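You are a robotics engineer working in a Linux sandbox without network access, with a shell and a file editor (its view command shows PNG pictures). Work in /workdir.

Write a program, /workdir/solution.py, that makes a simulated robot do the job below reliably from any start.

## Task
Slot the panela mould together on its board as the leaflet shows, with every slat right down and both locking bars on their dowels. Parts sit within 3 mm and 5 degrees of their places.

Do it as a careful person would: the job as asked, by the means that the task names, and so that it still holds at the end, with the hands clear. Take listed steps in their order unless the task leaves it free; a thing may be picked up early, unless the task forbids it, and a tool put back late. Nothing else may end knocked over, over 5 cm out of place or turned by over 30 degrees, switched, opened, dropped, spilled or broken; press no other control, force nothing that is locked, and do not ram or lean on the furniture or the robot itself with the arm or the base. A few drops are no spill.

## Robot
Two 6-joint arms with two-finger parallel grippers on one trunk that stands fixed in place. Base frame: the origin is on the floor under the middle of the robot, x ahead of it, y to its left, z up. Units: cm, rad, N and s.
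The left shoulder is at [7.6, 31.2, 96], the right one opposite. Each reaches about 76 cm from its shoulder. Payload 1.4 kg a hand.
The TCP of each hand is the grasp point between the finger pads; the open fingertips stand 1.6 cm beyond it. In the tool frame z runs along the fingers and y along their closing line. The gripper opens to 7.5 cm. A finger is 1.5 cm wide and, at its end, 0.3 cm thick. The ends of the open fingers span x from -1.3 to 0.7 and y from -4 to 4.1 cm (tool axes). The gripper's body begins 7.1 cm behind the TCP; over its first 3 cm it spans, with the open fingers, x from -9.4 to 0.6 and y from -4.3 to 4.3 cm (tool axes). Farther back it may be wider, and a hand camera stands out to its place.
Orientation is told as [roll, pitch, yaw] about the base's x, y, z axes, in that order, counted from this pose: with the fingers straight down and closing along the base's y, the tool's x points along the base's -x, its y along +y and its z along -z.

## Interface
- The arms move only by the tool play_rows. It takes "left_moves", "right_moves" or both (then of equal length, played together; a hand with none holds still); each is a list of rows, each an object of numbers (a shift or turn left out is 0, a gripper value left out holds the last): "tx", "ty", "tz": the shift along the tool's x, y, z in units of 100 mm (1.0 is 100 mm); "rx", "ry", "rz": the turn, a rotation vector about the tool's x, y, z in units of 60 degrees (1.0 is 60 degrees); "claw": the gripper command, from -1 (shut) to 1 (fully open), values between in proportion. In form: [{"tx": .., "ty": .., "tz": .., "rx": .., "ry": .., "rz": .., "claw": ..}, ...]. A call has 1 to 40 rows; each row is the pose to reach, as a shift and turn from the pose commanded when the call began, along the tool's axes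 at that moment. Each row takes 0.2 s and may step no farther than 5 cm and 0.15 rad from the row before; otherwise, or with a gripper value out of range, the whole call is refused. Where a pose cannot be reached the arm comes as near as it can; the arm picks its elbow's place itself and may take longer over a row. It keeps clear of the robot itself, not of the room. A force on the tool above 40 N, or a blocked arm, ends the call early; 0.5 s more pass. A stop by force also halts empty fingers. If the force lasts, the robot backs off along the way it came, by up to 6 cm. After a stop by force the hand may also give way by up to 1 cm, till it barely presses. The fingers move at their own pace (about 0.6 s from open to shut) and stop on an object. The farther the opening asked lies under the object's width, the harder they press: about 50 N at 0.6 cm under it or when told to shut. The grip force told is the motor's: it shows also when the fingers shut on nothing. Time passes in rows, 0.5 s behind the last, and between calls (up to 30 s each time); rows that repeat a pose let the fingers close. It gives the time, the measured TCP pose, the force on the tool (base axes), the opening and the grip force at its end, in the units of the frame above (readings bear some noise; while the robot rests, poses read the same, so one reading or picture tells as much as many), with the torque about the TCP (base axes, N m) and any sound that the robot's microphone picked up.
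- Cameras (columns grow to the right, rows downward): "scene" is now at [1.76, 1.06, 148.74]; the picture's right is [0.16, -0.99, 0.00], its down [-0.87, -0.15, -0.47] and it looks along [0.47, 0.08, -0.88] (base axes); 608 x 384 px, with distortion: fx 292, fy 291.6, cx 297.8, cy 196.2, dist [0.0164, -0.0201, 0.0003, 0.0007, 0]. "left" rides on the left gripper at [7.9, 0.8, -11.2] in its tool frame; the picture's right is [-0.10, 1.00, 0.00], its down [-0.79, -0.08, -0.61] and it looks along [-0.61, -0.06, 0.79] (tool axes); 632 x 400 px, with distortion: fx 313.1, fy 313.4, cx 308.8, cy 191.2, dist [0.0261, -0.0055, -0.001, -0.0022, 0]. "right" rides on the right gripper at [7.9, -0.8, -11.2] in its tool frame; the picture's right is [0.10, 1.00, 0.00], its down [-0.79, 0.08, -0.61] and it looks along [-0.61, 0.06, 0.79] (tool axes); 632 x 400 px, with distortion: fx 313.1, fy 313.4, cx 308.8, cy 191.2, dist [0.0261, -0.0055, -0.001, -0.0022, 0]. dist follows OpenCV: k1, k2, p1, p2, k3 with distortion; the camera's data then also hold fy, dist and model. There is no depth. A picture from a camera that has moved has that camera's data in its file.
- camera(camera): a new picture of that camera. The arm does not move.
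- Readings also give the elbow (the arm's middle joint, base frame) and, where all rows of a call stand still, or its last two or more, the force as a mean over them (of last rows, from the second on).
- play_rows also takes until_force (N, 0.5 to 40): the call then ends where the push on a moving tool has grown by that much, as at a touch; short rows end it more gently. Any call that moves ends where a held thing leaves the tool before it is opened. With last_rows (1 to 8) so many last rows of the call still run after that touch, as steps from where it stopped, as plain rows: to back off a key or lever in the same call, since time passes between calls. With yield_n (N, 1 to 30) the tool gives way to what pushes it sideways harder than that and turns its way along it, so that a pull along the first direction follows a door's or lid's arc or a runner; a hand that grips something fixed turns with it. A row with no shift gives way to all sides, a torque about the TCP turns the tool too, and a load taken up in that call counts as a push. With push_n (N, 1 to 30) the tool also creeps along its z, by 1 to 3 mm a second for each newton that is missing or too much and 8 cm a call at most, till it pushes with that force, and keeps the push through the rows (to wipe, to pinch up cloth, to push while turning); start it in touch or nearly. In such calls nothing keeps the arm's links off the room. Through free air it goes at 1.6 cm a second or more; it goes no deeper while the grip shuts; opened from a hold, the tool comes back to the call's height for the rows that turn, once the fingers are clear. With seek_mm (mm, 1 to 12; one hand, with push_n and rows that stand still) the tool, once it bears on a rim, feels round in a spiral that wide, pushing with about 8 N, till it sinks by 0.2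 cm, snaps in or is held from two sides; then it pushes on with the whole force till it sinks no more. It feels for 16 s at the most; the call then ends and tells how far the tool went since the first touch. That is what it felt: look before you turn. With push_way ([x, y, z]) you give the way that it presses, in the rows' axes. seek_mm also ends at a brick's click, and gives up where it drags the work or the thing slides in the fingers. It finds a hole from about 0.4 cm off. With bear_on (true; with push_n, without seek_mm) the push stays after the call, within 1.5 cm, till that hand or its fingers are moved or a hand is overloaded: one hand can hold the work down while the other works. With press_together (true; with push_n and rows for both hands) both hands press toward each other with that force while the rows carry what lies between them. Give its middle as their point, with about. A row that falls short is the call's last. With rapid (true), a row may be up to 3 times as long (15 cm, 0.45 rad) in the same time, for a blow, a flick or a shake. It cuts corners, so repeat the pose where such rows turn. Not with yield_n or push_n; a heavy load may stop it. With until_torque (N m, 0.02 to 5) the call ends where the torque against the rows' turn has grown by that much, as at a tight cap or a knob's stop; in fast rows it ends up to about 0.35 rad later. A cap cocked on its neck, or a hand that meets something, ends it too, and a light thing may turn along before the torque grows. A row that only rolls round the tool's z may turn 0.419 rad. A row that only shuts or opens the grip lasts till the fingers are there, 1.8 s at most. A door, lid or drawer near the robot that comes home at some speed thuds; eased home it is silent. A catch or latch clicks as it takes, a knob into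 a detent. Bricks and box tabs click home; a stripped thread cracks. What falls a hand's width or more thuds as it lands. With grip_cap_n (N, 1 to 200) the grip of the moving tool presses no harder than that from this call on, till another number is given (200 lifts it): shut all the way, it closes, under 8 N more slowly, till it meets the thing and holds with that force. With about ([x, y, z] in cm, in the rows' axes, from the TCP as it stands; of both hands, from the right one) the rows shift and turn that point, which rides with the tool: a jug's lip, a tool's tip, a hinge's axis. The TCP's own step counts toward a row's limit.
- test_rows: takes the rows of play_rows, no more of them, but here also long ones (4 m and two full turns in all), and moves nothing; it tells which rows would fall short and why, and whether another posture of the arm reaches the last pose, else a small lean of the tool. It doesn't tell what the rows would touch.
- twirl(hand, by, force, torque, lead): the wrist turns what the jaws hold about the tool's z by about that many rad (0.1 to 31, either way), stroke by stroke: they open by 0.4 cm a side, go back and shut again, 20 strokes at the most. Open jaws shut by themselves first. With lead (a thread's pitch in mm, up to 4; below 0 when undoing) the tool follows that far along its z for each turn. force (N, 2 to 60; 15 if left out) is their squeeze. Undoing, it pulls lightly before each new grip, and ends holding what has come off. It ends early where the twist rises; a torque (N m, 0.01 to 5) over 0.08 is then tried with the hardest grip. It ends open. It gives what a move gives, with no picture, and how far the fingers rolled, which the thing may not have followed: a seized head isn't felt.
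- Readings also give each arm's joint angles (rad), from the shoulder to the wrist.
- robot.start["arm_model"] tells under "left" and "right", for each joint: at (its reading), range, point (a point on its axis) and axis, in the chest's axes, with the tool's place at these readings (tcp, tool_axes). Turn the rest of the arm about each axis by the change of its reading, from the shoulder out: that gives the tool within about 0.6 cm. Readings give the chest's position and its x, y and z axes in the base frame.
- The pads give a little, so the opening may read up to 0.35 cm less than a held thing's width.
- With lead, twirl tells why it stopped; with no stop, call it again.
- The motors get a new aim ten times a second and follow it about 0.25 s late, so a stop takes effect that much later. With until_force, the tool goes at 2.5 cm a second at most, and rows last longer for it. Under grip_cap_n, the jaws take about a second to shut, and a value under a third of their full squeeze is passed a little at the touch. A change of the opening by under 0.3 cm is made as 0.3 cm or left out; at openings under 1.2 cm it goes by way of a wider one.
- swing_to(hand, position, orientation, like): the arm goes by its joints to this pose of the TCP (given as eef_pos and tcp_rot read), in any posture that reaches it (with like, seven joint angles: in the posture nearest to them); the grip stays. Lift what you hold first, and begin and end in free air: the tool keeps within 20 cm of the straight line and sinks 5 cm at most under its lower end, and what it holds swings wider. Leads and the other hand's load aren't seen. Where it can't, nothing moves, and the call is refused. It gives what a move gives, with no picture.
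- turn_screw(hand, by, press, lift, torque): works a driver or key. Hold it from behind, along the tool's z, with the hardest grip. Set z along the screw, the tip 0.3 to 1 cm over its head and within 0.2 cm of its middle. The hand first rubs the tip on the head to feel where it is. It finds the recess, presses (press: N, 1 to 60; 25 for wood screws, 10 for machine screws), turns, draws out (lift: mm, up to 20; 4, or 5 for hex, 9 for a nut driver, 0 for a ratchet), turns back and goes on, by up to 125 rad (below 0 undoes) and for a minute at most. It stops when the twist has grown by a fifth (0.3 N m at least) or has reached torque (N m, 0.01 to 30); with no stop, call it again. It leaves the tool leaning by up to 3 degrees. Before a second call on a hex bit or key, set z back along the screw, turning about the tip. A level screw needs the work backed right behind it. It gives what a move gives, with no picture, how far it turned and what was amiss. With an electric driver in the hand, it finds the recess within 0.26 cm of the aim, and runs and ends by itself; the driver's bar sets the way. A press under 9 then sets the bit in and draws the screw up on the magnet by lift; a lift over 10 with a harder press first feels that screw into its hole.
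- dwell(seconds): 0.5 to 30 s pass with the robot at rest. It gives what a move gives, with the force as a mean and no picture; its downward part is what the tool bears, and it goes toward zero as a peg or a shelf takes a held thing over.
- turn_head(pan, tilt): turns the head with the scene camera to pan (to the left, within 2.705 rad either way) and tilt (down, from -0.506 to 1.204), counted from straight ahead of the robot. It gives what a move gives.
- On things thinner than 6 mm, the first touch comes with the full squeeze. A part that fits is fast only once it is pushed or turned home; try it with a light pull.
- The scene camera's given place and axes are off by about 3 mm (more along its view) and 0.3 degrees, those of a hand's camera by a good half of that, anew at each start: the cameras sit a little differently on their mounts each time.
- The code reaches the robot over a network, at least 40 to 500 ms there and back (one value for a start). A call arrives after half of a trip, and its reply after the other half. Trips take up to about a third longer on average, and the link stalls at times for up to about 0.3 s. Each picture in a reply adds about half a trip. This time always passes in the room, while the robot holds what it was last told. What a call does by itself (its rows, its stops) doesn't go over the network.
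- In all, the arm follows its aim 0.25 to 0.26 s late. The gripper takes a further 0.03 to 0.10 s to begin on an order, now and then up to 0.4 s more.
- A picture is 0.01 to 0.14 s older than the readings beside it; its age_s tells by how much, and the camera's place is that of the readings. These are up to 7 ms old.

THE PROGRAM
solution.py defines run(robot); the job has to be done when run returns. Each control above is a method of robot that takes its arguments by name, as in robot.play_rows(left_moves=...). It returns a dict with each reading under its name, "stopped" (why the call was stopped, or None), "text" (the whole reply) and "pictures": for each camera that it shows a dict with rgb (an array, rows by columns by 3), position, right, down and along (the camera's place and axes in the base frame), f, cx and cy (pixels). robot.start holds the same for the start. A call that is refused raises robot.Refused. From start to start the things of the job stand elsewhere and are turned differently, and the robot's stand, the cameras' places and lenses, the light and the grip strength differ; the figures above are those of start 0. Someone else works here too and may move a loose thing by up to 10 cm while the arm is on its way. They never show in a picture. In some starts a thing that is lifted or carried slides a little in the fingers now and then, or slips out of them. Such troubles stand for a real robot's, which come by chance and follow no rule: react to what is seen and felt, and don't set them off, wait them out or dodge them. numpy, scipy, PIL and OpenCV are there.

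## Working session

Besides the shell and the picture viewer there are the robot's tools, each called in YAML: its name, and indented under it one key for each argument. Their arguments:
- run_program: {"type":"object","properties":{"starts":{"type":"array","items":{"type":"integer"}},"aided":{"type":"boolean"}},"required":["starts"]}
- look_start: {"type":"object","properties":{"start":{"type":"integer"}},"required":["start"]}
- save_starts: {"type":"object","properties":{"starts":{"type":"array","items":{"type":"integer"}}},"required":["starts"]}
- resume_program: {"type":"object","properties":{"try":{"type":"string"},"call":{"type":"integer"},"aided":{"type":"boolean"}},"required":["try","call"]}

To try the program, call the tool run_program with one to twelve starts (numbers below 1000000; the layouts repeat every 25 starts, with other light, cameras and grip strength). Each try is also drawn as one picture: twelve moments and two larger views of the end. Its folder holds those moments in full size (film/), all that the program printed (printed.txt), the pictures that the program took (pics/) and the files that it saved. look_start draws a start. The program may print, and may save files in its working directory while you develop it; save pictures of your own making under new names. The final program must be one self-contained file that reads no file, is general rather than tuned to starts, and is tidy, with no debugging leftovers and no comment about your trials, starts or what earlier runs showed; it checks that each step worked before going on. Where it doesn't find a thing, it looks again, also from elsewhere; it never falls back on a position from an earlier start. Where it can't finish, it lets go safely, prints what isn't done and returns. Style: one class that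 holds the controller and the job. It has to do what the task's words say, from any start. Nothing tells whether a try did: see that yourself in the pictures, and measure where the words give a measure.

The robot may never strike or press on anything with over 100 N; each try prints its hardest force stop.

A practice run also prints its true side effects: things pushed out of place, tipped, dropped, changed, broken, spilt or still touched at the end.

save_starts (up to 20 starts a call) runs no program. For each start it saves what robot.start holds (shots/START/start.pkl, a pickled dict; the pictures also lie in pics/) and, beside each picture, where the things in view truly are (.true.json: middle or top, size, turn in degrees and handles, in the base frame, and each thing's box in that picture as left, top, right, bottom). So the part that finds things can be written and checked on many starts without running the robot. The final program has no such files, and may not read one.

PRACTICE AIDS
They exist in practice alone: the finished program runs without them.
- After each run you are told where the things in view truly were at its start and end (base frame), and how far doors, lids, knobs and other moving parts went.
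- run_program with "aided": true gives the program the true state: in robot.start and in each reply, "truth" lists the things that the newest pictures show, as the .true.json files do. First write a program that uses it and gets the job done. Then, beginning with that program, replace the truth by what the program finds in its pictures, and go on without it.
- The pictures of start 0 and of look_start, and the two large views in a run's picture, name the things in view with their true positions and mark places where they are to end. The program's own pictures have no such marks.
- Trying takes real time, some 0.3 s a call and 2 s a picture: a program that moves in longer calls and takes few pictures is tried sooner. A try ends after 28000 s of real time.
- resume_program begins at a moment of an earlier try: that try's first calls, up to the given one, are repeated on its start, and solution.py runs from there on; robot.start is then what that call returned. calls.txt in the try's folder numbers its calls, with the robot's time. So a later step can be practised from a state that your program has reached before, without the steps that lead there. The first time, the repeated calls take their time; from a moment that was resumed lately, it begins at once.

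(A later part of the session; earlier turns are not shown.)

```bash
cd /workdir/dev; sed -n 1,420p p2_class.py
```

```text
class MouldBuilder:
    """Keeps the estimate of the scene, moves the arms by it and does the job.

    A step that fails raises RuntimeError; the job then goes on from the state that the step left.
    """

    def __init__(self, robot):
        self.robot = robot
        self.random = np.random.default_rng(0)
        self.state, self.cov = np.zeros(0), np.zeros((0, 0))
        self.arms = [self.make_arm("left", 1), self.make_arm("right", -1)]
        self.read(robot.start)
        for arm in self.arms:
            arm.mount = inv(self.tool_reading(robot.start, arm)) @ camera_pose(robot.start["pictures"][arm.name])
            arm.aim, arm.looked = arm.angles + SAG, arm.angles
        self.head = self.add_frame(None, np.eye(4), (0.25, 0.25, 0.4, 0.004, 0.004, 0.004))
        self.table = self.add_frame(None, pose(z=TABLE_HEIGHT), (0, 0, 0.5, 0, 0, 0))
        self.things = []
        slots = np.arange(-2, 3) * RACK_PITCH
        self.long_rack = self.add_thing("long rack", rack_shape(14.5, 8.1, slots[:3], slots[3:]), self.table, pose())
        self.cross_rack = self.add_thing("cross rack", rack_shape(10, 3.1, slots), self.table, pose())
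        self.board = self.add_thing("board", board_shape(), self.table, pose(rz=-QUARTER))
        self.layers = [self.long_slats(slots[2::-1]), self.cross_slats(slots[::-1]), self.locking_bars(slots[3:])]

    # ------------------------------------------------------------ the parts and their seats

    def long_slats(self, slots):
        tooth = NOTCH_PITCH - NOTCH_WIDTH
        layer = Record(name="long slat", shape=slat_shape(14, np.arange(-2, 3) * NOTCH_PITCH, 1, PALE), span=13,
                       grips=upright_grips((-2.7, 2.7), 2, 1.4, tooth, True),
                       rescues=rescue_grips((-8.1, -2.7, 2.7, 8.1), 0.5, 2, tooth, 1),
                       seats=[self.make_seat(self.board, pose(0, k * GROOVE_PITCH, PLATE_TOP + 2), 1.8)
                              for k in (1, 0, -1)],
                       rests=[self.make_seat(self.long_rack, pose(0, y, 2.8), 1.0) for y in slots])
        return self.add_parts(layer)

    def cross_slats(self, slots):
        layer = Record(name="cross slat", shape=slat_shape(8.2, np.arange(-1, 2) * GROOVE_PITCH, -1, RED), span=6.2,
                       grips=upright_grips((-3.1, -2.3), 2, 1.4, 1.0),
                       rescues=rescue_grips((-3.1, 3.1), 0.5, 2, GROOVE_PITCH - NOTCH_WIDTH, -1),
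                       seats=[self.make_seat(self.board, pose(k * NOTCH_PITCH, 0, PLATE_TOP + 2, rz=QUARTER), 2.0, 4.0)
                              for k in range(-2, 3)],
                       rests=[self.make_seat(self.cross_rack, pose(0, y, 2.8), 1.0) for y in slots])
        return self.add_parts(layer)

    def locking_bars(self, slots):
        level = SLAT_TOP + 0.7
        layer = Record(name="locking bar", shape=bar_shape(), span=DOWEL_Y,
                       grips=upright_grips((0.0, -2.0), 0.7, 1.0, 1.8), rescues=rescue_grips((0.0, 4.0), 0.9, 0.7),
                       seats=[self.make_seat(self.board, pose(x, 0, level, rz=QUARTER), DOWEL_TOP - SLAT_TOP)
                              for x in (DOWEL_X, -DOWEL_X)],
                       rests=[self.make_seat(self.long_rack, pose(0, y, 2.3), 0.0) for y in slots] + [
                           self.make_seat(self.board, pose(NOTCH_PITCH / 2, 0, level, rz=QUARTER), 0.0)])
        return self.add_parts(layer)

    @staticmethod
    def make_seat(fixture, place, entry, first_entry=0.0):
        """A place for a part on the board or a rack, whose guides take the part this far above it."""
        return Record(fixture=fixture, place=place, entry=entry, first_entry=first_entry, part=None, waiting=False)

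    def add_parts(self, layer):
        layer.parts = []
        for rest in layer.rests[:len(layer.seats)]:
            part = rest.part = self.add_thing(layer.name, layer.shape, rest.fixture, rest.place)
            part.layer, part.seat, part.mishaps = layer, rest, 0
            layer.parts.append(part)
        return layer

    @staticmethod
    def assign(part, seat):
        if part.seat:
            part.seat.part = None
        part.seat = seat
        if seat:
            seat.part = part

    # ------------------------------------------------------------ the estimate

    def add_state(self, spread):
        slot = slice(len(self.state), len(self.state) + 6)
        self.state, self.cov = np.pad(self.state, (0, 6)), np.pad(self.cov, (0, 6))
        self.cov[slot, slot] = np.diag(np.square(spread))
        return slot

    def add_frame(self, parent, base, spread, arm=None):
        """A frame at a base pose on its parent (behind an arm's joints, if given), with an unknown error."""
        return Record(slot=self.add_state(spread), parent=parent, base=base, arm=arm)

    def add_thing(self, name, shape, parent, base):
        thing = self.add_frame(parent, base, (0.05, 0.05, 0.01, 0.003, 0.001, 0.003))
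        thing.name, thing.shape, thing.known, thing.found, thing.shown = name, shape, False, 0.0, 0.0
        thing.corners = np.vstack([piece.corners for piece in shape])
        self.things.append(thing)
        return thing

    def make_arm(self, name, side):
        model = self.robot.start["arm_model"][name]
        points, axes = np.array(model["point"])[JOINTS], np.array(model["axis"])[JOINTS]
        axes /= norm(axes, axis=1, keepdims=True)
        low, high = np.array(model["range"])[JOINTS].T + [[0.04], [-0.04]]
        low[ELBOW] = 0.45
        pivots = points - points[0]
        arm = Record(name=name, side=side, zero=np.array(model["at"])[JOINTS], low=low, high=high, pivots=pivots,
                     screws=np.c_[np.cross(pivots, axes), axes], held=None, grip=None, claw=1.0, synced=False,
                     zero_tool=from_axes(model["tool_axes"], model["tcp"] - points[0]),
                     slot=self.add_state((0.008, 0.015, 0.02, 0.03, 0.035, 0.04)))
        chest = from_axes(self.robot.start["chest axes"], self.robot.start["chest position"])
        arm.shoulder = self.add_frame(None, chest @ pose(*points[0]), (0.4, 0.4, 0.5, 0.005, 0.012, 0.005))
        arm.wrist = self.add_frame(arm.shoulder, pose(), (0.2, 0.2, 0.2, 0.006, 0.006, 0.006), arm)
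        arm.tool = self.add_frame(arm.wrist, pose(), (0.02, 0.15, 0.02, 0.003, 0.003, 0.003))
        return arm

    def local(self, frame):
        return frame.base @ pose(*self.state[frame.slot])

    def locate(self, frame):
        """A frame's pose in the room, and how that pose moves with the state."""
        if frame is None:
            return np.eye(4), np.zeros((6, len(self.state)))
        place, slope = self.locate(frame.parent)
        if frame.arm:
            reach, screws = forward(frame.arm, frame.arm.angles + self.state[frame.arm.slot])
            slope[:, frame.arm.slot] += adjoint(place) @ screws
            place = place @ reach
        place = place @ self.local(frame)
        slope[:, frame.slot] += adjoint(place)
        return place, slope

    def where(self, frame):
        return self.locate(frame)[0]

    def doubt(self, frame, spread, about=np.eye(4)):
        """Allows that a frame has moved by this much, along and about the axes of a pose on it."""
        root = adjoint(about) * np.array(spread)
        self.cov[frame.slot, frame.slot] += root @ root.T

    def attach(self, thing, parent, local, spread, about=np.eye(4)):
        """Lets a thing ride on a frame from now on."""
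        thing.parent, thing.base, thing.known = parent, local, True
        self.state[thing.slot] = self.cov[thing.slot] = self.cov[:, thing.slot] = 0
        self.doubt(thing, spread, about)

    def save(self):
        return self.state.copy(), self.cov.copy(), [(t.parent, t.base, t.known, t.found, t.shown) for t in self.things]

    def restore(self, saved):
        self.state, self.cov = saved[0].copy(), saved[1].copy()
        for thing, values in zip(self.things, saved[2]):
            thing.parent, thing.base, thing.known, thing.found, thing.shown = values

    def family(self, thing):
        return [other for other in self.things if other.known and (other is thing or other.parent is thing)]

    def standing(self, *apart):
        """The known things that no hand holds, apart from these."""
        apart += tuple(arm.held for arm in self.arms)
        return [thing for thing in self.things if thing.known and not any(thing is other for other in apart)]

    def match(self, thing):
        """The share of the edges of a thing, and of what stands on it, that the last picture showed in place."""
        family = self.family(thing)
        return sum(member.found for member in family) / (sum(member.shown for member in family) + 2)

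    # ------------------------------------------------------------ seeing

    def picture(self, arm=None):
        """A new picture from a hand's camera, or from the head's, with the hands masked."""
        name = arm.name if arm else "scene"
        picture = self.robot.camera(camera=name)["pictures"][name]
        view = prepare(picture)
        if arm:
            view.frame, view.mount = arm.wrist, arm.mount
            moved = min(1.0, norm(arm.angles - arm.looked) / 0.5) ** 0.5
            self.doubt(arm.wrist, (0.2 + moved) * np.array([0.1] * 3 + [0.0035] * 3))
            arm.looked = arm.angles
        else:
            view.frame, view.mount = self.head, np.eye(4)
            self.head.base = camera_pose(picture)
        back = inv(self.where(view.frame) @ view.mount)
        for other in self.arms:
            for piece in hand_outline(other.opening, other.side):
                corners = carry(back @ self.where(other.tool), piece)
                if corners[:, 2].min() > 1 or other is arm:
                    hide(view, corners, 5)
        return view

    def edges(self, view, things):
        """The edge points of these things, with how each shifts across its edge with the state."""
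        camera, camera_slope = self.locate(view.frame)
        back = inv(camera @ view.mount)
        located = [self.locate(thing) for thing in things]
        screens = [(other.shape, back @ self.where(other)) for other in self.things
                   if other.known and not any(other is thing for thing in things)]
        bodies = [(thing.shape, back @ place) for thing, (place, _) in zip(things, located)]
        edges = visible_edges(view, bodies, back[:3, 2], screens)
        gain = edges.across * view.focal / edges.points[:, 2:]
        gain = np.c_[gain, -(gain * edges.points[:, :2]).sum(1) / edges.points[:, 2]]
        gain = np.c_[gain, np.cross(edges.points, gain)] @ adjoint(back)
        edges.slope = np.zeros((len(gain), len(self.state)))
        for owner, (_, slope) in enumerate(located):
            edges.slope[edges.owner == owner] = gain[edges.owner == owner] @ (slope - camera_slope)
        return edges

    def fit(self, view, things):
        """Corrects the estimate by these things' edges in a picture; gives a score for how well they fit."""
        for thing in things:
            thing.found = thing.shown = 0.0
        root = np.linalg.cholesky(self.cov + 1e-10 * np.eye(len(self.state)))
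        prior, change = self.state, np.zeros(len(self.state))
        for reach in (0, 0, 4, 3, 2.5) if things else ():
            edges = self.edges(view, things)
            if len(edges.owner) < 15:
                break
            slope = edges.slope @ root
            if reach:
                offsets, clear = nearest_edges(view, edges, reach)
                step = np.zeros(len(change))
                for _ in range(5):
                    misses = offsets - slope @ step
                    weights = 1.5 * edges.weight * clear / (1 + (misses / (reach / 4)) ** 2)
                    information = np.eye(len(step)) + slope.T @ (slope * weights[:, None])
                    step = np.linalg.solve(information, slope.T @ (weights * offsets) - change)
            else:
                step = search(view, edges, slope, change, self.random)
            change = change + step
            self.state = prior + root @ change
        else:
            if things:
                self.cov = root @ np.linalg.solve(information, root.T)
                found = edges.weight * np.minimum(1, 2 * clear) * (np.abs(misses) < 1.1)
                for owner, thing in enumerate(things):
                    thing.found, thing.shown = found[edges.owner == owner].sum(), edges.weight[edges.owner == owner].sum()
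                return found.sum() - 0.4 * edges.weight.sum()
        self.state = prior
        return 0.0

    def fit_best(self, views, things, guesses):
        """Fits things from several guesses (a handicap and a call that sets the guess up); the best fit stays."""
        before, results = self.save(), []
        for handicap, guess in guesses:
            self.restore(before)
            guess()
            results.append((sum(self.fit(view, things) for view in views) - handicap, self.save()))
            if handicap == 0 and self.match(things[0]) > 0.85:
                break
        self.restore(max(results, key=lambda result: result[0])[1])

    def look(self, arm, target):
        """Corrects the estimate by a hand's camera; tells whether the target shows where it is expected."""
        view = self.picture(arm)
        if arm.held:
            self.doubt(arm.held, 0.1 * SLIDE, arm.grip.tool)
            self.fit_best([view], [arm.held], [(0, lambda: None)] + [
                (2 * size, partial(self.doubt, arm.held, size * SLIDE, arm.grip.tool)) for size in (1, 3)])
        for fixture in (self.board, self.long_rack, self.cross_rack):
            self.doubt(fixture, 0.1 * SHIFT)
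        before = self.save()

        def loosen():
            self.doubt(arm.wrist, (0.3, 0.3, 0.3, 0.015, 0.015, 0.015))
            self.doubt(target, 1.5 * SHIFT)

        self.fit_best([view], [target] + self.standing(target), [(0, lambda: None), (4, loosen)])
        if self.match(target) < 0.5:
            self.note("mismatch", target, self.match(target))
            self.restore(before)
            return False
        return True

    def scan(self, view, fixture):
        """The poses on the table at which the board or a rack, with what stands on it, best suits a picture."""
        back, image = inv(self.where(view.frame) @ view.mount), np.log(cv2.GaussianBlur(view.colour, (0, 0), 0.7))
        shifts = np.array(list(product(np.arange(-17, 17.1, 0.6), np.arange(-17, 17.1, 0.6), [0.0])))
        heading, found = twist(fixture.base)[5], []
        for y, turn in product((-26, 7, 40), np.radians(np.arange(-32, 33, 4))):
            place = pose(55, y, rz=heading + turn)
            shown = back @ self.where(self.table) @ place @ inv(self.where(fixture))
            edges = visible_edges(view, [(t.shape, shown @ self.where(t)) for t in self.family(fixture)], back[:3, 2])
            use = np.flatnonzero(edges.sure)
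            if len(use) < 20:
                continue
            use = use[np.linspace(0, len(use) - 1, 150).astype(int)]
            pixels = project(view, edges.points[use, None] + shifts @ back[:3, :3].T)
            across = 1.2 * edges.across[use, None]
            change = sample(image, pixels + across) - sample(image, pixels - across)
            scores = np.tanh(np.einsum("nsc,nc->ns", change, edges.change[use, :2].mean(1)) / 0.15).mean(0)
            found.append((scores.max(), pose(*shifts[scores.argmax()]) @ place))
        return [place for _, place in sorted(found, key=lambda item: -item[0])]

    def find(self, view, fixture):
        """Makes sure of the board's or a rack's place in a picture of the head's; tells whether it shows."""
        before = self.save()
        if fixture.known:
            self.doubt(fixture, SHIFT)
            self.fit(view, self.family(fixture))
            if self.match(fixture) > 0.75:
                return True
            self.restore(before)
        places = [self.local(fixture)] * fixture.known
        if not fixture.known:
            for thing in self.things:
                thing.known |= thing is fixture or thing.parent is fixture
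        self.fit_best([view], self.family(fixture), [
            (0, partial(self.attach, fixture, self.table, place, (0.6, 0.6, 0.01, 0.001, 0.001, 0.04)))
            for place in places + self.scan(view, fixture)[:4]])
        self.note("find", fixture, self.match(fixture))
        if self.match(fixture) < 0.55:
            self.restore(before)
            return False
        self.doubt(fixture, 0.5 * SHIFT)
        return True

    def survey(self, needed):
        """Finds the board and the racks with the head's camera; looks again from elsewhere for the needed ones."""
        for attempt, (pan, tilt) in enumerate(((0.15, 1.0), (0.45, 0.9), (-0.2, 0.9))):
            for arm in self.arms:
                self.park(arm, 4 * attempt)
            self.read(self.robot.turn_head(pan=pan, tilt=tilt))
            view = self.picture()
            missing = [fixture for fixture in (self.long_rack, self.cross_rack, self.board)
                       if not self.find(view, fixture) and any(fixture is other for other in needed)]
            if not missing:
                return
        raise RuntimeError(f"the {missing[0].name} is not to be seen")

    def hover(self, arm, spot, heading=0.0):
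        """Takes a hand's camera to where it has a spot on the table in clear view."""
        self.park(self.other(arm))
        way = spot - self.where(arm.shoulder)[:3, 3]
        options = [pose(*spot, rz=np.arctan2(way[1], way[0]) / 2 + heading) @ pose(ry=-lean) @ pose(-1, 0, 15) @ FINGERS_DOWN
                   for lean in (0.2, 0.35, 0.5, 0.65, 0.8)]
        self.travel(arm, min(options, key=lambda tool: round(self.solve(arm, tool, arm.zero)[1], 1)))

    def hunt(self, part, views, spread):
        """Looks for a part in any attitude around its last place; tells whether it was found."""
        last, points = self.where(part), outline(part.shape)
        relief, count, normal = self.relief(part), 60000, self.random.normal
        scatter = self.random.choice((0.15, 0.4, 1.0), (count, 1))
        places = last[:3, 3] + spread * (0.4 + scatter) * normal(size=(count, 3))
        angles = scatter * normal(size=(count, 3)) * (0.7, 0.15, 1.0) + (0, 0, np.arctan2(last[1, 0], last[0, 0]))
        angles[:, 0] += QUARTER * self.random.choice((0, 1, -1, 2), count, p=(0.25, 0.35, 0.35, 0.05))
        for first in range(0, count, 3000):
            spots = carry(poses(places[first:first + 3000], angles[first:first + 3000]), points[::2, 0])
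            places[first:first + 3000, 2] += (height_at(relief, spots) - spots[..., 2]).max(1)
        trials, backs = np.c_[places, angles], [inv(view.mount) for view in views]
        for blur, keep in ((0.5, 400), (0.4, 300), (0.3, 200), (0.2, 120), (0.12, 60)):
            fields = [edge_field(view, max(0.7, blur * view.focal[0] / norm(view.mount[:3, 3] - last[:3, 3])))
                      for view in views]

            def rate(batch):
                stacks = [poses(chunk[:, :3], chunk[:, 3:]) for chunk in np.array_split(batch, len(batch) // 3000 + 1)]
                return np.concatenate([sum(suit(view, field, points, back @ stack)
                                           for view, field, back in zip(views, fields, backs)) for stack in stacks])

            scores = rate(trials)
            trials, scores = trials[np.argsort(-scores)[:keep]], np.sort(scores)[::-1][:keep]
            for _ in range(40):
                steps = normal(size=trials.shape) * (self.random.random(trials.shape) < 0.5)
                children = trials + blur * steps * (1, 1, 1, 0.6, 0.1, 0.1) * self.random.choice((0.4, 1, 2), (keep, 1))
                rated = rate(children)
                trials, scores = np.where((rated > scores)[:, None], children, trials), np.maximum(rated, scores)
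        distinct = []
        for trial in trials[np.argsort(-scores)]:
            if all(np.abs((trial - other) * (1, 1, 1, 2, 10, 10)).max() > 0.8 for other in distinct):
                distinct.append(trial)
        stack = inv(self.where(self.table)) @ poses(*np.split(np.array(distinct[:8]), 2, axis=1))
        before, doubt = self.save(), (0.25, 0.25, 0.25, 0.08, 0.02, 0.02)
        self.fit_best(views, [part], [(1, partial(self.attach, part, self.table, place, doubt)) for place in stack])
        self.note("hunt", part, self.match(part), part.shown)
        if self.match(part) < 0.55:
            self.restore(before)
            return False
        if part.name == "locking bar" and self.where(part)[2, 2] < 0:
            self.attach(part, self.table, self.local(part) @ pose(rx=np.pi), np.zeros(6))
        self.doubt(part, (0.1, 0.1, 0.1, 0.03, 0.005, 0.005))
        return True

    def still(self, view):
        """Fixes a picture's camera in the room and masks the edges of the known things in it."""
        self.fit(view, self.standing())
        view.frame, view.mount = None, self.where(view.frame) @ view.mount
        return view

    def recover(self, part):
        """Finds a part that has fallen or been moved: from close by, else first with the head's camera."""
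        for attempt in range(3):
            if attempt:
                self.survey([self.board])
                if not self.hunt(part, [self.still(self.picture())], 8 * attempt):
                    continue
            spot, part.known = np.r_[self.where(part)[:2, 3], self.where(self.table)[2, 3] + 3], False
            arm, views = self.arms[0 if spot[1] > 0 else 1], []
            for heading in (-0.6, 0.6):
                self.hover(arm, spot, heading)
                if arm.opening < 7:
                    self.set_fingers(arm, FULL_OPENING)
                views.append(self.still(self.picture(arm)))
            if self.hunt(part, views, 4):
                return
        raise RuntimeError(f"a {part.name} is not to be seen")

    def lose(self, part):
        self.assign(part, None)
        self.attach(part, self.table, inv(self.where(self.table)) @ self.where(part), np.zeros(6))
        part.known = False

    # ------------------------------------------------------------ moving

    @staticmethod
    def tool_reading(reply, arm):
        turn = Rotation.from_euler("xyz", reply[arm.name + "_tcp_rot"]).as_rotvec()
        return pose(*reply[arm.name + "_eef_pos"], *turn) @ FINGERS_DOWN

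    def other(self, arm):
        return self.arms[arm is self.arms[0]]

    def read(self, reply):
        for arm in self.arms:
            angles = np.array(reply[arm.name + "_joint angles"])[JOINTS]
            refined, miss = inverse(arm, inv(arm.shoulder.base) @ self.tool_reading(reply, arm), angles)
```

```bash
cd /workdir/dev; sed -n 420,930p p2_class.py
```

```text
            refined, miss = inverse(arm, inv(arm.shoulder.base) @ self.tool_reading(reply, arm), angles)
            arm.angles = refined if miss < 0.05 else angles
            arm.opening = reply[arm.name + "_gripper_width"]

    def solve(self, arm, tool, start):
        """The joint readings, near to a start, at which the tool truly has this pose, and by how much they miss it."""
        offsets = self.state[arm.slot]
        goal = inv(self.where(arm.shoulder)) @ tool @ inv(self.local(arm.wrist) @ self.local(arm.tool))
        angles, miss = inverse(arm, goal, start + offsets)
        return angles - offsets, miss

    def play(self, arm, aims):
        """Sends the arm through these joint aims, one to a row, and checks that it still has what it held."""
        steps = []
        for last, aim in zip([arm.aim] + aims, aims):
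            step = twist(inv(forward(arm, last)[0]) @ forward(arm, aim)[0])
            steps += list(np.linspace(last, aim, 2 + int(max(norm(step[:3]) / 4, norm(step[3:]) / 0.12)))[1:])
        for first in range(0, len(steps), 40):
            back = inv(forward(arm, arm.aim)[0])
            rows = [dict(zip(ROW_KEYS, map(float, twist(back @ forward(arm, aim)[0]) / ROW_UNITS)), claw=arm.claw)
                    for aim in steps[first:first + 40]]
            reply = self.robot.play_rows(**{arm.name + "_moves": rows})
            self.read(reply)
            arm.aim = arm.angles if reply["stopped"] else steps[first:first + 40][-1]
            arm.synced &= not reply["stopped"]
            for hand in self.arms:
                if hand.held and hand.opening < hand.grip.width - 0.6:
                    part, hand.held = hand.held, None
                    self.lose(part)
                    raise RuntimeError(f"a {part.name} slipped out of the fingers")
            if reply["stopped"]:
                raise RuntimeError(reply["stopped"])

    def follow(self, arm, path):
        """Takes the joints along a path; their aims lead them by their friction."""
        aims, aim, anchor = [], arm.aim, arm.angles
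        for angles in path:
            moving = np.abs(angles - anchor) > 0.002
            aim = np.where(moving, angles + SAG + PLAY * np.sign(angles - anchor), aim)
            anchor = np.where(moving, angles, anchor)
            aims.append(aim)
        self.play(arm, aims)

    @staticmethod
    def shares(rows):
        """The shares of a way done after each row, with a soft start and end, at this many rows of top speed."""
        count = int(np.ceil(1.5 * max(rows, 0.1)))
        return (1 - np.cos(np.pi * np.arange(1, count + 1) / count)) / 2

    def move(self, arm, tool, pace=1.2):
        """Takes the tool to a pose nearby along a straight line, by at most pace in a row."""
        start = self.where(arm.tool)
        shift, turn = tool[:3, 3] - start[:3, 3], twist(inv(start) @ tool)[3:]
        path = [arm.angles]
        for share in self.shares(max(norm(shift) / pace, norm(turn) / 0.08)):
            path.append(self.solve(arm, pose(*shift * share) @ start @ pose(0, 0, 0, *turn * share), path[-1])[0])
        self.follow(arm, path[1:])

    def depth_under(self, arm, tool):
        """How far the hand and its load reach down below the safe height over all that is on the table."""
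        points = hand_cloud(arm.opening, arm.side, arm.mount)[::3]
        if arm.held:
            points = np.vstack([points, carry(self.local(arm.held), arm.held.corners)])
        tops = [carry(self.where(thing), thing.corners)[:, 2].max() for thing in self.standing()]
        return max(tops + [TABLE_HEIGHT + DOWEL_TOP]) + 1.7 - carry(tool, points)[:, 2].min()

    def rise(self, arm):
        tool = self.where(arm.tool)
        if (depth := self.depth_under(arm, tool)) > 0.6:
            self.move(arm, pose(z=depth) @ tool, 1.0)

    def sync(self, arm):
        """Commands the pose at which the arm stands, so that its command is known again."""
        arm.aim = arm.angles + SAG
        told = arm.shoulder.base @ forward(arm, arm.aim)[0]
        turn = Rotation.from_matrix((told @ FINGERS_DOWN)[:3, :3]).as_euler("xyz")
        self.read(self.robot.swing_to(hand=arm.name, position=told[:3, 3].tolist(), orientation=turn.tolist()))
        arm.synced = True

    def travel(self, arm, tool):
        """Takes the tool up, over everything on the table, and down to a pose."""
        self.rise(arm)
        if not arm.synced or (np.abs(arm.aim - SAG - arm.angles) > 2 * PLAY + 0.015).any():
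            self.note("sync", arm.name, arm.synced, (arm.aim - SAG - arm.angles) * 1000)
            self.sync(arm)
        depth = max(0.0, self.depth_under(arm, tool))
        start, end = self.where(arm.tool)[:3, 3], pose(z=depth) @ tool
        shift, turn = end[:3, 3] - start, self.solve(arm, end, arm.zero)[0] - arm.angles
        shoulder, path = self.where(arm.shoulder), []
        for share in self.shares(max(norm(shift) / (2.2 if arm.held else 3.2), norm(turn) / 0.12)):
            angles = arm.angles + share * turn
            way = shoulder @ forward(arm, angles + self.state[arm.slot])[0] @ self.local(arm.wrist) @ self.local(arm.tool)
            way[:3, 3] = start + share * shift
            arch = min(2.0, norm(shift) / 10) * np.sin(np.pi * share)
            path.append(self.solve(arm, pose(z=max(0.0, self.depth_under(arm, way) + arch)) @ way, angles)[0])
        self.follow(arm, path)
        if depth > 0.6:
            self.move(arm, tool)

    def park(self, arm, aside=0.0):
        tool = pose(25 - aside, (47 + aside) * arm.side, 97) @ FINGERS_DOWN
        if norm(tool[:3, 3] - self.where(arm.tool)[:3, 3]) > 3:
            self.travel(arm, tool)

    def deviation(self, arm, focus, goal):
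        return twist(inv(self.where(arm.tool) @ focus) @ goal)

    def nudge(self, arm, focus, goal, weights):
        """One small step of a frame on the tool toward a goal, by those joints that promise the least error."""
        tool, slope = self.locate(arm.tool)
        error = weights * self.deviation(arm, focus, goal)
        slope = weights[:, None] * (adjoint(inv(tool @ focus)) @ slope[:, arm.slot])
        options = []
        for joints in (list(choice) for size in range(1, 7) for choice in combinations(range(6), size)):
            used, step = slope[:, joints], np.zeros(6)
            step[joints] = np.linalg.solve(used.T @ used + 3 * np.eye(len(joints)), used.T @ error)
            options.append((norm(error - slope @ step) ** 2 + 0.5 * norm(used * JITTER[joints]) ** 2, step))
        step = min(options, key=lambda option: option[0])[1]
        step *= min(1.0, 0.05 / (np.abs(step).max() + 1e-9))
        way = np.sign(step)
        lead = np.clip(way * (arm.aim - arm.angles - SAG), 0.8 * PLAY, 2 * PLAY)
        self.play(arm, [np.where(way != 0, arm.angles + SAG + step + way * lead, arm.aim)])

    def settle(self, arm, focus, goal, weights, tolerance, tries):
        """Steers a frame on the tool onto a goal; gives the weighted error that is left."""
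        for _ in range(tries):
            if norm(weights * self.deviation(arm, focus, goal)) < tolerance:
                break
            self.nudge(arm, focus, goal, weights)
        return norm(weights * self.deviation(arm, focus, goal))

    def wiggle(self, arm):
        """Works the joints to and fro about their aims, so that a chamfer can guide the held part."""
        rows = np.arange(1, 22)[:, None]
        sway = np.sin(rows * np.array([1.05, 0.8, 0.8, 0.6, 0.9, 0.7])) * np.minimum(1, (21 - rows) / 8)
        self.play(arm, list(arm.aim + 1.5 * PLAY * sway))

    def set_fingers(self, arm, opening):
        arm.claw = 2 * opening / FULL_OPENING - 1
        self.play(arm, [arm.aim] * 3)

    # ------------------------------------------------------------ planning

    def relief(self, part):
        """The height of whatever stands at each cell of the table, without this part."""
        relief = np.full(GRID_SIZE, self.where(self.table)[2, 3], np.float32)
        pieces = [carry(self.where(thing), piece.corners) for thing in self.standing(part) for piece in thing.shape]
        for corners in sorted(pieces, key=lambda corners: corners[:, 2].max()):
            cells = np.rint((corners[:, :2] - GRID_CORNER) / GRID_CELL).astype(np.int32)[:, ::-1]
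            cv2.fillConvexPoly(relief, cv2.convexHull(cells.copy()), float(corners[:, 2].max()))
        return relief

    def opening(self, grip, place):
        """How wide the fingers open round a part: less between the dowels and slats of the mould."""
        x, y, _ = (inv(self.where(self.board)) @ place)[:3, 3]
        return grip.width + (min(grip.gap, 0.8) if abs(x) < 15 and abs(y) < 9 else grip.gap)

    def strain(self, arm, grip, place, reliefs, lift):
        """A cost for holding a part at a place by a grip and lifting it; infinite where the arm can't do it."""
        tool = place @ grip.tool
        if tool[2, 2] > 0.4:
            return np.inf
        cloud = hand_cloud(self.opening(grip, place), arm.side, arm.mount)
        fingers, points = cloud[:, 2] > -3.5, carry(tool, cloud)
        bare, near, far = (points[:, 2] - height_at(relief, points) for relief in reliefs)
        if bare[fingers].min() < -0.05 or far[~fingers].min() < 0.3:
            return np.inf
        angles, miss = self.solve(arm, tool, arm.zero)
        if miss > 0.1 or np.minimum(angles - arm.low, arm.high - angles).min() < 0.06:
            return np.inf
        miss = self.solve(arm, pose(z=lift) @ tool, angles)[1]
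        crowding = min(1.0, 3 * max(0.0, -near[fingers].min())) + max(0.0, 1.5 - far[~fingers].min())
        return np.inf if miss > 1.5 else 12 * max(0.0, 1.05 - angles[ELBOW]) ** 2 + 2 * miss + crowding

    def holds(self, part, grips, place, reliefs):
        """The cost of each arm and grip, by their numbers, that can take up or set down a part at a place."""
        lift = max(0.0, self.where(self.table)[2, 3] + DOWEL_TOP + 1.7 - carry(place, part.corners)[:, 2].min())
        costs = {(a, g): self.strain(arm, grip, place, reliefs, lift)
                 for (a, arm), (g, grip) in product(enumerate(self.arms), enumerate(grips))}
        return {key: cost for key, cost in costs.items() if np.isfinite(cost)}

    def arrivals(self, part, seat, reliefs):
        """The ways to set a part in a seat, either way round."""
        grips = part.layer.grips
        return [Record(key=(a, g), arm=self.arms[a], grip=grips[g], seat=seat, place=place, cost=cost + grips[g].cost)
                for place in (seat.place, seat.place @ pose(rz=np.pi))
                for (a, g), cost in self.holds(part, grips, self.where(seat.fixture) @ place, reliefs).items()]

    def handover(self, part, starts, arrivals, reliefs):
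        """The best way for one hand to take a part and hold it out for the other, which can set it down."""
        meetings = [pose(x, 3, self.where(self.table)[2, 3] + 16, rz=yaw) @ pose(rx=roll) for x, yaw, roll in
                    product((42, 49), np.arange(8) * np.pi / 4, np.radians((-85, -50, -25, 25, 50, 85)))]
        pairs, costs = [], {}
        for (cost, arm, grip), end in product(starts, arrivals):
            if arm is not end.arm:
                pairs.append((cost + end.cost, arm, grip, end))
        plans = []
        for cost, arm, grip, end in sorted(pairs, key=lambda pair: pair[0]):
            hands = (arm, grip), (end.arm, end.grip)
            first, second = (carry(g.tool, hand_cloud(g.width + g.gap, a.side, a.mount)) for a, g in hands)
            if KDTree(first).query(second, distance_upper_bound=1.8)[0].min() < 1.8:
                continue
            for a, g in hands:
                if (a.name, id(g)) not in costs:
                    costs[a.name, id(g)] = np.array([self.strain(a, g, place, reliefs, 0) +
                                                     (place @ g.tool)[2, 2] + 1 for place in meetings])
            both = sum(costs[a.name, id(g)] for a, g in hands)
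            if np.isfinite(both.min()):
                plans.append(Record(cost=cost + both.min(), arm=arm, grip=grip, meeting=meetings[both.argmin()], end=end))
            if len(plans) > 12 or len(costs) > 60:
                break
        return min(plans, key=lambda plan: plan.cost, default=None)

    def plan(self, part, seat):
        """The next move of a part toward a seat: straight there, to a stop on the way, or into the other hand."""
        layer, relief = part.layer, self.relief(part)
        reliefs = [cv2.dilate(relief, np.ones((size, size))) for size in (1, 5, 13)]
        holder = next((arm for arm in self.arms if arm.held is part), None)
        if holder:
            starts = {(a, g): 0.0 for (a, arm), (g, grip) in product(enumerate(self.arms), enumerate(layer.grips))
                      if arm is holder and grip is holder.grip}
        else:
            starts = self.holds(part, layer.grips, self.where(part), reliefs)

        def cheapest(begins, ends):
            return min((Record(cost=begins[end.key] + end.cost, arm=end.arm, grip=end.grip, meeting=None, end=end)
                        for end in ends if end.key in begins), key=lambda plan: plan.cost, default=None)

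        last = self.arrivals(part, seat, reliefs)
        ends, plan = list(last), cheapest(starts, last)
        if plan and plan.cost < DETOUR + 0.5:
            return plan
        for stop in layer.seats + layer.rests:
            if stop.part is None and stop is not seat:
                onward = cheapest(self.holds(part, layer.grips, self.where(stop.fixture) @ stop.place, reliefs), last)
                for end in self.arrivals(part, stop, reliefs) if onward else ():
                    end.cost += onward.cost + DETOUR
                    ends.append(end)
        plan = cheapest(starts, ends)
        if plan or not ends:
            return plan
        if holder:
            return self.handover(part, [(0.0, holder, holder.grip)], ends, reliefs)
        grips = layer.grips + layer.rescues
        starts = [(cost + grips[g].cost, self.arms[a], grips[g])
                  for (a, g), cost in self.holds(part, grips, self.where(part), reliefs).items()]
        return self.handover(part, starts, ends, reliefs)

    # ------------------------------------------------------------ handling a part

    def pick(self, part, arm, grip):
        """Takes a part where it lies, or out of the other hand."""
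        giver, focus = self.other(arm), inv(grip.tool) @ grip.point
        weights = np.array([1, 1, 0.7, 5, 5, 5])

        def point(height):
            return self.where(part) @ grip.point @ pose(z=height)

        if giver.held is not part:
            self.park(giver)
        opening = self.opening(grip, self.where(part))
        self.rise(arm)
        arm.claw = 2 * opening / FULL_OPENING - 1
        self.travel(arm, point(7) @ inv(focus))
        self.doubt(part, (0.1, 0.1, 0.02, 0.01, 0.003, 0.005))
        seen = self.look(arm, part)
        if seen:
            self.move(arm, point(grip.depth + 1.1) @ inv(focus))
            seen = self.look(arm, part)
        if not seen:
            raise RuntimeError(f"a {part.name} is not where it was")
        for height, tries in ((grip.depth + 0.4, 6), (grip.depth - 0.2, 3), (grip.depth / 2 - 0.1, 2), (0, 3)):
            self.settle(arm, focus, point(height), weights, 0.18, tries)
        if self.deviation(arm, focus, point(0))[2] > -0.45:
            self.set_fingers(arm, 0)
        self.note("grip", part, arm.opening, self.deviation(arm, focus, point(0))[:3])
        if not -0.35 < arm.opening - grip.width < 0.25:
            self.set_fingers(arm, opening)
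            self.move(arm, point(5) @ inv(focus))
            raise RuntimeError(f"the fingers missed a {part.name}")
        offset = twist(inv(self.where(arm.tool)) @ self.where(part) @ grip.tool) * (1, 0, 1, 0, 1, 0)
        self.attach(part, arm.tool, pose(*offset) @ inv(grip.tool), 0.6 * SLIDE + (0, 0.02, 0, 0.005, 0, 0.005), grip.tool)
        self.assign(part, None)
        arm.held, arm.grip = part, grip
        if giver.held is part:
            giver.held = None
            self.set_fingers(giver, giver.grip.width + giver.grip.gap)
            away = inv(giver.grip.tool) @ giver.grip.point
            self.move(giver, self.where(giver.tool) @ away @ pose(z=6) @ inv(away))
            self.park(giver)
        self.rise(arm)

    def lower(self, part, arm, seat, place):
        """Lines a held part up over a seat and lowers it in; tells whether the seat has taken it."""
        span, bottom = part.layer.span, pose(z=part.corners[:, 2].min())
        weights = np.array([1, 1, 0.4, 2, span / 2, max(4, span)])
        aside = np.zeros(2)

        def goal(height):
            return self.where(seat.fixture) @ place @ pose(*aside, height)

        def steer(height, tolerance, tries):
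            return self.settle(arm, self.local(part) @ bottom, goal(height) @ bottom, weights, tolerance, tries)

        def look():
            if not self.look(arm, seat.fixture):
                raise RuntimeError(f"the {seat.fixture.name} is not where it was")
            if self.match(part) < 0.35:
                raise RuntimeError(f"a {part.name} sits askew in the fingers")

        def ends():
            return carry(inv(goal(0)) @ self.where(part), [(-span, 0, 0), (span, 0, 0)])[:, 2]

        self.travel(arm, goal(max(seat.entry, seat.first_entry) + 2.5) @ inv(self.local(part)))
        self.doubt(part, 0.5 * SLIDE, arm.grip.tool)
        look()
        if seat.first_entry:
            self.move(arm, goal(seat.first_entry + 0.7) @ inv(self.local(part)))
            steer(seat.first_entry + 0.4, 0.15, 6)
        for attempt in range(4):
            self.move(arm, goal(seat.entry + 0.8) @ inv(self.local(part)), 0.8)
            steer(seat.entry + 0.5, 0.18, 6)
            for _ in range(4):
                look()
                error = steer(seat.entry + 0.35, 0.1, 0)
                if error > 0.12:
                    steer(seat.entry + 0.35, 0.1, 8)
                if error < 0.18:
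                    break
            self.note("over", part, seat, place)
            for depth in (0.0, 0.35, 0.7) if seat.entry else ():
                steer(seat.entry - depth, 0.12, 2)
            if seat.entry and ends().mean() > seat.entry - 0.45:
                self.note("blocked", part, ends())
                self.wiggle(arm)
            if not seat.entry or ends().mean() < seat.entry - 0.45:
                self.move(arm, goal(-0.6) @ inv(self.local(part)), 0.6)
            for stuck in (False, True):
                if stuck:
                    self.wiggle(arm)
                self.doubt(part, 0.5 * SLIDE, arm.grip.tool)
                self.doubt(seat.fixture, 0.5 * SHIFT)
                self.doubt(arm.wrist, (0.1, 0.1, 0.1, 0.004, 0.004, 0.004))
                look()
                self.note("pressed", part, seat, place)
                offset = norm((inv(goal(0)) @ self.where(part))[:2, 3] + aside)
                if ends().max() < 0.6 or offset > 0.45:
                    break
            if offset < 0.45 and ends().max() < max(0.6, seat.entry - 0.45 * (attempt == 0)):
                return True
            aside = self.random.normal(0, 0.07, 2)
        return False

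    def release(self, part, arm):
        """Lets a part go and takes the hand up, to where its camera has a slanting view of it."""
        self.play(arm, [arm.angles + SAG])
        opening, arm.held = arm.grip.width + 0.65, None
        self.attach(part, self.table, inv(self.where(self.table)) @ self.where(part), (0.15, 0.15, 0.3, 0.03, 0.03, 0.015))
        self.set_fingers(arm, opening)
        self.move(arm, pose(z=5.5) @ self.where(arm.tool), 1.0)
        turn = self.where(arm.tool)[:3, 0] * (1, 1, 0)
        turn /= norm(turn)
        self.move(arm, pose(*2.5 * turn + 2.5 * arm.side * np.cross(turn, (0, 0, 1)), rz=0) @ pose(z=1) @ self.where(arm.tool))

    def check(self, view, part, seat):
        """Sees in a picture whether a part is right down in a seat; else where it is, or that it is lost."""
        now = inv(self.where(seat.fixture)) @ self.where(part)
        place = max((seat.place, seat.place @ pose(rz=np.pi)), key=lambda place: place[:3, 0] @ now[:3, 0])
        self.fit_best([view], [part], [
            (0, partial(self.attach, part, seat.fixture, place, (0.08, 0.06, 0.03, 0.02, 0.003, 0.008))),
            (3, partial(self.attach, part, seat.fixture, now, (0.2, 0.2, 0.5, 0.05, 0.05, 0.02)))])
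        misses = carry(inv(place) @ self.local(part), [(-part.layer.span, 0, 0), (part.layer.span, 0, 0)])
        misses = np.abs(misses - [(-part.layer.span, 0, 0), (part.layer.span, 0, 0)])
        self.note("released", part, seat, place)
        if self.match(part) < 0.45:
            self.lose(part)
        else:
            self.assign(part, seat if misses.max() < (0.45 if seat.entry > 1 else 1.0) else None)
        return part.seat is seat

    def place(self, part, end):
        arm, seat = end.arm, end.seat
        self.park(self.other(arm))
        if not self.lower(part, arm, seat, end.place):
            raise RuntimeError(f"a {part.name} does not go into its place")
        self.release(part, arm)
        view = self.picture(arm)
        self.doubt(seat.fixture, 0.5 * SHIFT)
        self.fit(view, self.standing(part))
        if not self.check(view, part, seat):
            raise RuntimeError(f"a {part.name} is not right down in its place")

    def put_down(self, arm):
        """Lowers whatever a hand holds onto its rack, or straight down, and lets go."""
        part = arm.held
        rack = self.where(part.layer.rests[0].fixture)
        relief, points = self.relief(part), outline(part.shape)[:, 0]
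        spots = [np.r_[rack[:2, 3] + (0, y), self.where(part)[2, 3]] for y in np.arange(-9, 10, 4.5)]

        def fall(shift):
            there = carry(pose(*shift) @ self.where(part), points)
            return (there[:, 2] - height_at(relief, there)).min()

        self.rise(arm)
        shifts = [spot - self.where(part)[:3, 3] for spot in spots]
        shifts = [shift for shift in shifts if self.solve(arm, pose(*shift) @ self.where(arm.tool), arm.zero)[1] < 0.5]
        self.travel(arm, pose(*max(shifts + [np.zeros(3)], key=fall)) @ self.where(arm.tool))
        self.move(arm, pose(z=-fall(np.zeros(3))) @ self.where(arm.tool), 0.6)
        self.release(part, arm)
        self.lose(part)

    # ------------------------------------------------------------ the job

    def advance(self, layer):
        """Does the next thing toward filling a layer's first free seat; gives the part that it moved."""
        held = [arm.held for arm in self.arms if arm.held]
        for part in layer.parts:
            if not part.known and not held:
                self.recover(part)
        for number, seat in enumerate(layer.seats):
            placed = [other.part for other in layer.seats if other.part]
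            loose = [part for part in layer.parts if part.known and not any(part is other for other in placed)]
            loose.sort(key=lambda part: part.seat is not None)
            later = [other.part for other in layer.seats[number + 1:] if other.part and other.waiting]
            for part in (held or later + loose) if seat.part is None else ():
                if plan := self.plan(part, seat):
                    return self.carry_out(part, plan, seat)
        if not held:
            raise RuntimeError(f"no {layer.name} can be brought to its place")
        self.put_down(next(arm for arm in self.arms if arm.held))

    def carry_out(self, part, plan, seat):
        self.note("plan", part, plan)
        try:
            if not plan.arm.held:
                self.pick(part, plan.arm, plan.grip)
            if plan.meeting is not None:
                self.travel(plan.arm, plan.meeting @ plan.grip.tool)
                self.doubt(part, SLIDE, plan.grip.tool)
                self.look(plan.arm, self.board)
                self.pick(part, plan.end.arm, plan.end.grip)
            self.place(part, plan.end)
            plan.end.seat.waiting, part.mishaps = plan.end.seat is not seat, 0
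        except (RuntimeError, self.robot.Refused) as trouble:
            print("Setback:", trouble)
            self.regroup(part)

    def regroup(self, part):
        """After a mishap: sees afresh where things are, and starts over with a part that keeps failing."""
        part.mishaps += 1
        holder = next((arm for arm in self.arms if arm.held is part), None)
        if part.known:
            loose = part.seat is None and not holder
            self.survey([self.board])
            if holder and part.mishaps % 3 == 0:
                self.put_down(holder)
            elif not holder and (loose or part.mishaps > 1):
                self.lose(part)

    def inspect(self, layers):
        """Looks over the mould from both sides and checks every part that should be in it."""
        for arm, x in zip(self.arms, (-6, 6)):
            self.hover(arm, (self.where(self.board) @ pose(x, 0, SLAT_TOP))[:3, 3])
            if not self.look(arm, self.board):
                self.survey([self.board])
                continue
            doubtful = [seat for layer in layers for seat in layer.seats
                        if seat.part and seat.part.shown > 15 and self.match(seat.part) < 0.6]
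            view = self.picture(arm) if doubtful else None
            for seat in doubtful:
                self.check(view, seat.part, seat)

    def build(self):
        self.survey([self.board, self.long_rack, self.cross_rack])
        for arm, rack in zip(self.arms[::-1], (self.cross_rack, self.long_rack)):
            arm.claw = -0.6
            for heading in (0.0, 0.3, -0.3):
                self.hover(arm, self.where(rack)[:3, 3], heading)
                if self.look(arm, rack):
                    break
                self.survey([rack])
        for _ in range(40):
            layer = next((layer for layer in self.layers if not all(seat.part for seat in layer.seats)), None)
            if layer:
                self.advance(layer)
                continue
            self.inspect(self.layers)
            if all(seat.part for layer in self.layers for seat in layer.seats):
                return

    def note(self, *args):
        pass

    def run(self):
        try:
            self.build()
        except (RuntimeError, self.robot.Refused) as trouble:
            print("Giving up:", trouble)
        for arm in self.arms:
            for step in (self.put_down, self.park) if arm.held else (self.park,):
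                try:
                    step(arm)
                except (RuntimeError, self.robot.Refused) as trouble:
                    print("Setback:", trouble)
        for layer in self.layers:
            if missing := sum(seat.part is None for seat in layer.seats):
                print(f"Not done: {missing} of {len(layer.seats)} {layer.name}s are not in place.")


def run(robot):
    MouldBuilder(robot).run()
```

```bash
cd /workdir/dev; cat hooks.py; cat mk.sh; cat rp.py; cat ov.py; cat off_scene.py; ls /workdir /workdir/runs /workdir/shots
```

```text
# ================= development hooks =================
import pickle, time, traceback
np.set_printoptions(precision=2, suppress=True, linewidth=220)
class Spy:
    def __init__(s, robot):
        s.r=robot; s.start=robot.start; s.Refused=robot.Refused; s.n=0; s.truth=robot.start.get('truth'); s.last=robot.start; s.calls=[]; s.seen={}; s.pic=None
    def __getattr__(s,k):
        f=getattr(s.r,k)
        def g(**kw):
            s.n+=1
            r=f(**kw)
            if k=='camera': s.pic=r['pictures'][kw['camera']]; s.truth=r.get('truth')
            else: s.last=r
            s.calls.append((s.n,k,kw,{a:b for a,b in r.items() if a not in('pictures',)}))
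            for t in r.get('truth') or []:
                if 'rack' in t['name'] or 'board' in t['name']:
                    o=s.seen.get(t['name']); c=np.r_[t['centre'][:2],t['yaw']/10]
                    if o is None or norm(c-o)>0.35:
                        s.seen[t['name']]=c
                        if o is not None: print(f'   #{s.n} MOVED',t['name'],o,c)
            if r.get('stopped'): print(f'   #{s.n} STOPPED',r['stopped'])
            return r
        return g
def deg(t): return np.r_[t[:3],np.degrees(t[3:])]
TRUE={'board':'mould board','long rack':'long slat rack','cross rack':'cross slat rack'}
class Dev(MouldBuilder):
    def __init__(s,robot):
        s.snaps=[]; s.tag=''
        super().__init__(Spy(robot))
    def snapshot(s):
        return pickle.dumps({k:v for k,v in s.__dict__.items() if k not in('robot','snaps')})
    def true_of(s,th):
        c=[t for t in (s.robot.truth or []) if t['name']==TRUE.get(th.name,th.name)]
        w=s.where(th)[:3,3]
        return min(c,key=lambda t:norm(np.array(t['centre'])[:2]-w[:2])) if c else None
    def fit(s,view,*a,**k):
        import sys
        before=s.snapshot(); t0=time.process_time()
        r=super().fit(view,*a,**k)
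        p=dict(s.robot.pic); p['rgb']=cv2.imencode('.png',p['rgb'])[1]
        f=sys._getframe(1); names=[]
        while f and len(names)<3: names.append(f'{f.f_code.co_name}:{f.f_lineno}'); f=f.f_back
        s.snaps.append(dict(n=s.robot.n,before=before,after=s.state.copy(),pic=p,hidden=np.packbits(view.hidden),arm=view.arm and view.arm.name,truth=s.robot.truth,where=names,t=s.robot.last['t']))
        if view.arm and VERBOSE:
            print(f'  [{len(s.snaps)-1}] #{s.robot.n} t={s.robot.last["t"]:.0f} {view.arm.name[0]} {names[1]}',' '.join(f'{t.name[0]}{t.name.split()[-1][0]}{t.match:.2f}/{t.shown:.0f}' for t in s.things if t.shown>3),f'cpu{time.process_time()-t0:.1f}')
        return r
    def settle(s,arm,focus,goal,weights,tolerance,tries=12):
        n=s.robot.n; e0=s.deviation(arm,focus,goal); r=super().settle(arm,focus,goal,weights,tolerance,tries)
        if VERBOSE>1: print(f'     settle #{n}+{s.robot.n-n}',deg(e0),'->',deg(s.deviation(arm,focus,goal)),r)
        return r
    def bring(s,part,plan,*a,**k):
        print(f'== #{s.robot.n} t={s.robot.last["t"]:.0f} {part.name} by {plan.arm.name} seat',deg(twist(plan.seat))[[0,1,5]],'grip',deg(twist(plan.grip.tool@FINGERS_DOWN)),f'cost {plan.cost:.2f}')
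        return super().bring(part,plan,*a,**k)
    def note(s,tag,part=None,*args):
        if tag in('pressed','released','over'):
            rel=deg(twist(inv(s.where(s.board)@args[0])@s.where(part))); tb,tp=s.true_of(s.board),s.true_of(part); tr=''
            if tb and tp:
                B=pose(*tb['centre'][:2],tb['foot_top_z'][0],rz=np.radians(tb['yaw'])); tr=carry(inv(B@args[0]),tp['centre']); tr=f"true {tr} yaw {tp['yaw']-tb['yaw']} tilt {tp['tilt']} board {tb['centre'][:2]} {tb['yaw']}"
            print(f'   {tag} #{s.robot.n}',rel,tr)
        else: print(f'   {tag} #{s.robot.n}',getattr(part,'name',part),*args)
def run(robot):
    d=Dev(robot)
    t0=time.time()
    try: d.run()
    except Exception: traceback.print_exc()
    print('real',round(time.time()-t0),'pics',len(d.snaps)); print('.\n'*60)
    pickle.dump(dict(snaps=d.snaps,calls=d.robot.calls,start={k:v for k,v in robot.start.items()},end=d.snapshot()),open('log.pkl','wb'))
#!/bin/sh
# usage: mk.sh VERBOSE [extra.py]
cd /workdir/dev
( cat p1_tools.py; echo; echo; cat p2_class.py; echo; echo "VERBOSE=$1"; cat hooks.py; [ -n "$2" ] && cat $2 ) > ../solution.py
python3 -m py_compile ../solution.py && rm -rf ../__pycache__
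"""offline replay helpers"""
import sys,pickle,json,time,glob
exec(open('/workdir/dev/p1_tools.py').read()+open('/workdir/dev/p2_class.py').read()+open('/workdir/dev/ov.py').read())
np.set_printoptions(precision=2,suppress=True,linewidth=220)
def deg(t): return np.r_[t[:3],np.degrees(t[3:])]
def load(run):
    return pickle.load(open(glob.glob(f'/workdir/runs/{run}*/log.pkl')[0],'rb'))
def restore(sn,after=False):
    b=MouldBuilder.__new__(MouldBuilder); b.__dict__.update(pickle.loads(sn['before']))
    p=dict(sn['pic']); p['rgb']=cv2.imdecode(p['rgb'],1)
    v=prepare(p); v.hidden=np.unpackbits(sn['hidden']).reshape(v.hidden.shape)
    v.arm=b.arms.get(sn['arm']); v.frame,v.mount=(v.arm.tool,v.arm.mount) if v.arm else (b.head,np.eye(4))
    if after: b.state=sn['after']
    return b,v
def sheet(ims,cols,out='/workdir/pics/o.png'):
    h=max(i.shape[0] for i in ims); w=max(i.shape[1] for i in ims)
    ims=[np.pad(i,((0,h-i.shape[0]),(0,w-i.shape[1]),(0,0))) for i in ims]
    while len(ims)%cols: ims.append(np.zeros_like(ims[0]))
    cv2.imwrite(out,np.vstack([np.hstack(ims[i:i+cols]) for i in range(0,len(ims),cols)]))
if sys.argv[0].endswith('rp.py'):
    # rp.py run scale cols idx[b|r]...   b: before the fit, r: refit now, n: no overlay
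    L=load(sys.argv[1]); sc=float(sys.argv[2]); ims=[]
    for a in sys.argv[4:]:
        i=int(a.rstrip('brn')); b,v=restore(L['snaps'][i],a[-1] not in 'br')
        if a[-1]=='r': b.fit(v)
        im=overlay(b,v,2,things=None) if a[-1]!='n' else (lambda x:x[::-1,::-1].copy() if v.arm else x)(cv2.resize(np.clip(v.colour-12,0,255).astype(np.uint8)[:,:,::-1],None,fx=2,fy=2,interpolation=cv2.INTER_CUBIC))
        im=cv2.resize(im,None,fx=sc/2,fy=sc/2,interpolation=cv2.INTER_AREA)
        cv2.putText(im,f"{a} {L['snaps'][i]['where'][1]}",(5,15),0,0.5,(0,255,255),1); ims.append(im)
    sheet(ims,int(sys.argv[3]))
def overlay(b, view, scale=2, box=None, rot=None, things=None):
    """draw the expected edges on the undistorted picture"""
    im=np.clip(view.colour-12,0,255).astype(np.uint8)[:,:,::-1]
    im=(255*(im/255.)**0.75).astype(np.uint8)
    im=cv2.resize(im,None,fx=scale,fy=scale,interpolation=cv2.INTER_CUBIC)
    hid=cv2.resize(view.hidden,None,fx=scale,fy=scale,interpolation=cv2.INTER_NEAREST)>0
    im[hid]=(im[hid]*0.7).astype(np.uint8)
    things=things or [t for t in b.things if t.known]
    e=b.edges(view,things)
    if len(e.owner):
        off,clear=nearest_edges(view,e,2.5)
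        for p,o,c,w in zip(e.pixels,off,clear,e.sure):
            q=((p+0.5)*scale-0.5)
            col=(0,255,0) if abs(o)<1.1 and c>0.3 else ((0,0,255) if c>0.3 else (255,255,0))
            cv2.circle(im,(int(q[0]*16),int(q[1]*16)),14,col,-1,cv2.LINE_AA,4)
    if box is not None: im=im[box[1]*scale:box[3]*scale,box[0]*scale:box[2]*scale]
    if rot is None: rot=view.arm is not None
    return im[::-1,::-1].copy() if rot else im
import sys,pickle,json,time
exec(open('p1_tools.py').read()+open('p2_class.py').read())
np.set_printoptions(precision=2,suppress=True,linewidth=200)
class Fake:
    def __init__(s,st): s.start=pickle.load(open(f'../shots/{st}/start.pkl','rb'))
    def camera(s,camera): return s.start
for st in map(int,sys.argv[1:]):
    b=MouldBuilder(Fake(st)); v=b.picture(); tr={t['name']:t for t in json.load(open(f'../shots/{st}/pics/000_scene.true.json'))['things']}; t0=time.time(); print(st,end=' ')
    ms=[b.find(v,th,yaw) for th,yaw in((b.long_rack,0),(b.cross_rack,0),(b.board,-np.pi/2))]
    for m,(th,yaw,n) in zip(ms,((b.long_rack,90,'long slat rack'),(b.cross_rack,90,'cross slat rack'),(b.board,0,'mould board'))):
        w=twist(b.where(th)); print(round(m,2),np.r_[w[:2]-tr[n]['centre'][:2],np.degrees(w[5])-tr[n]['yaw']-yaw],end=' | ')
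    print(round(w[2],2),round(time.time()-t0,1))
    if '-p' in sys.argv or st==0:
        for th,k in((b.longs[0],1),(b.longs[1],0),(b.longs[2],-1)):
            t0=time.time(); p=b.plan(th,b.where(th),pose(0,k*6.2,3.8)); print(p and (p.arm.name,p.cost,twist(p.grip.tool@FINGERS_DOWN)),time.time()-t0)
/workdir:
dev
pics
runs
shots
solution.py
start0

/workdir/runs:
002_start1
003_start0
004_start0
004_start2
004_start4
005_start0
006_start1
006_start2
006_start3
006_start4
006_start5
006_start6

/workdir/shots:
0
1
10
11
12
13
14
15
16
17
18
19
2
3
4
5
6
7
8
9
```

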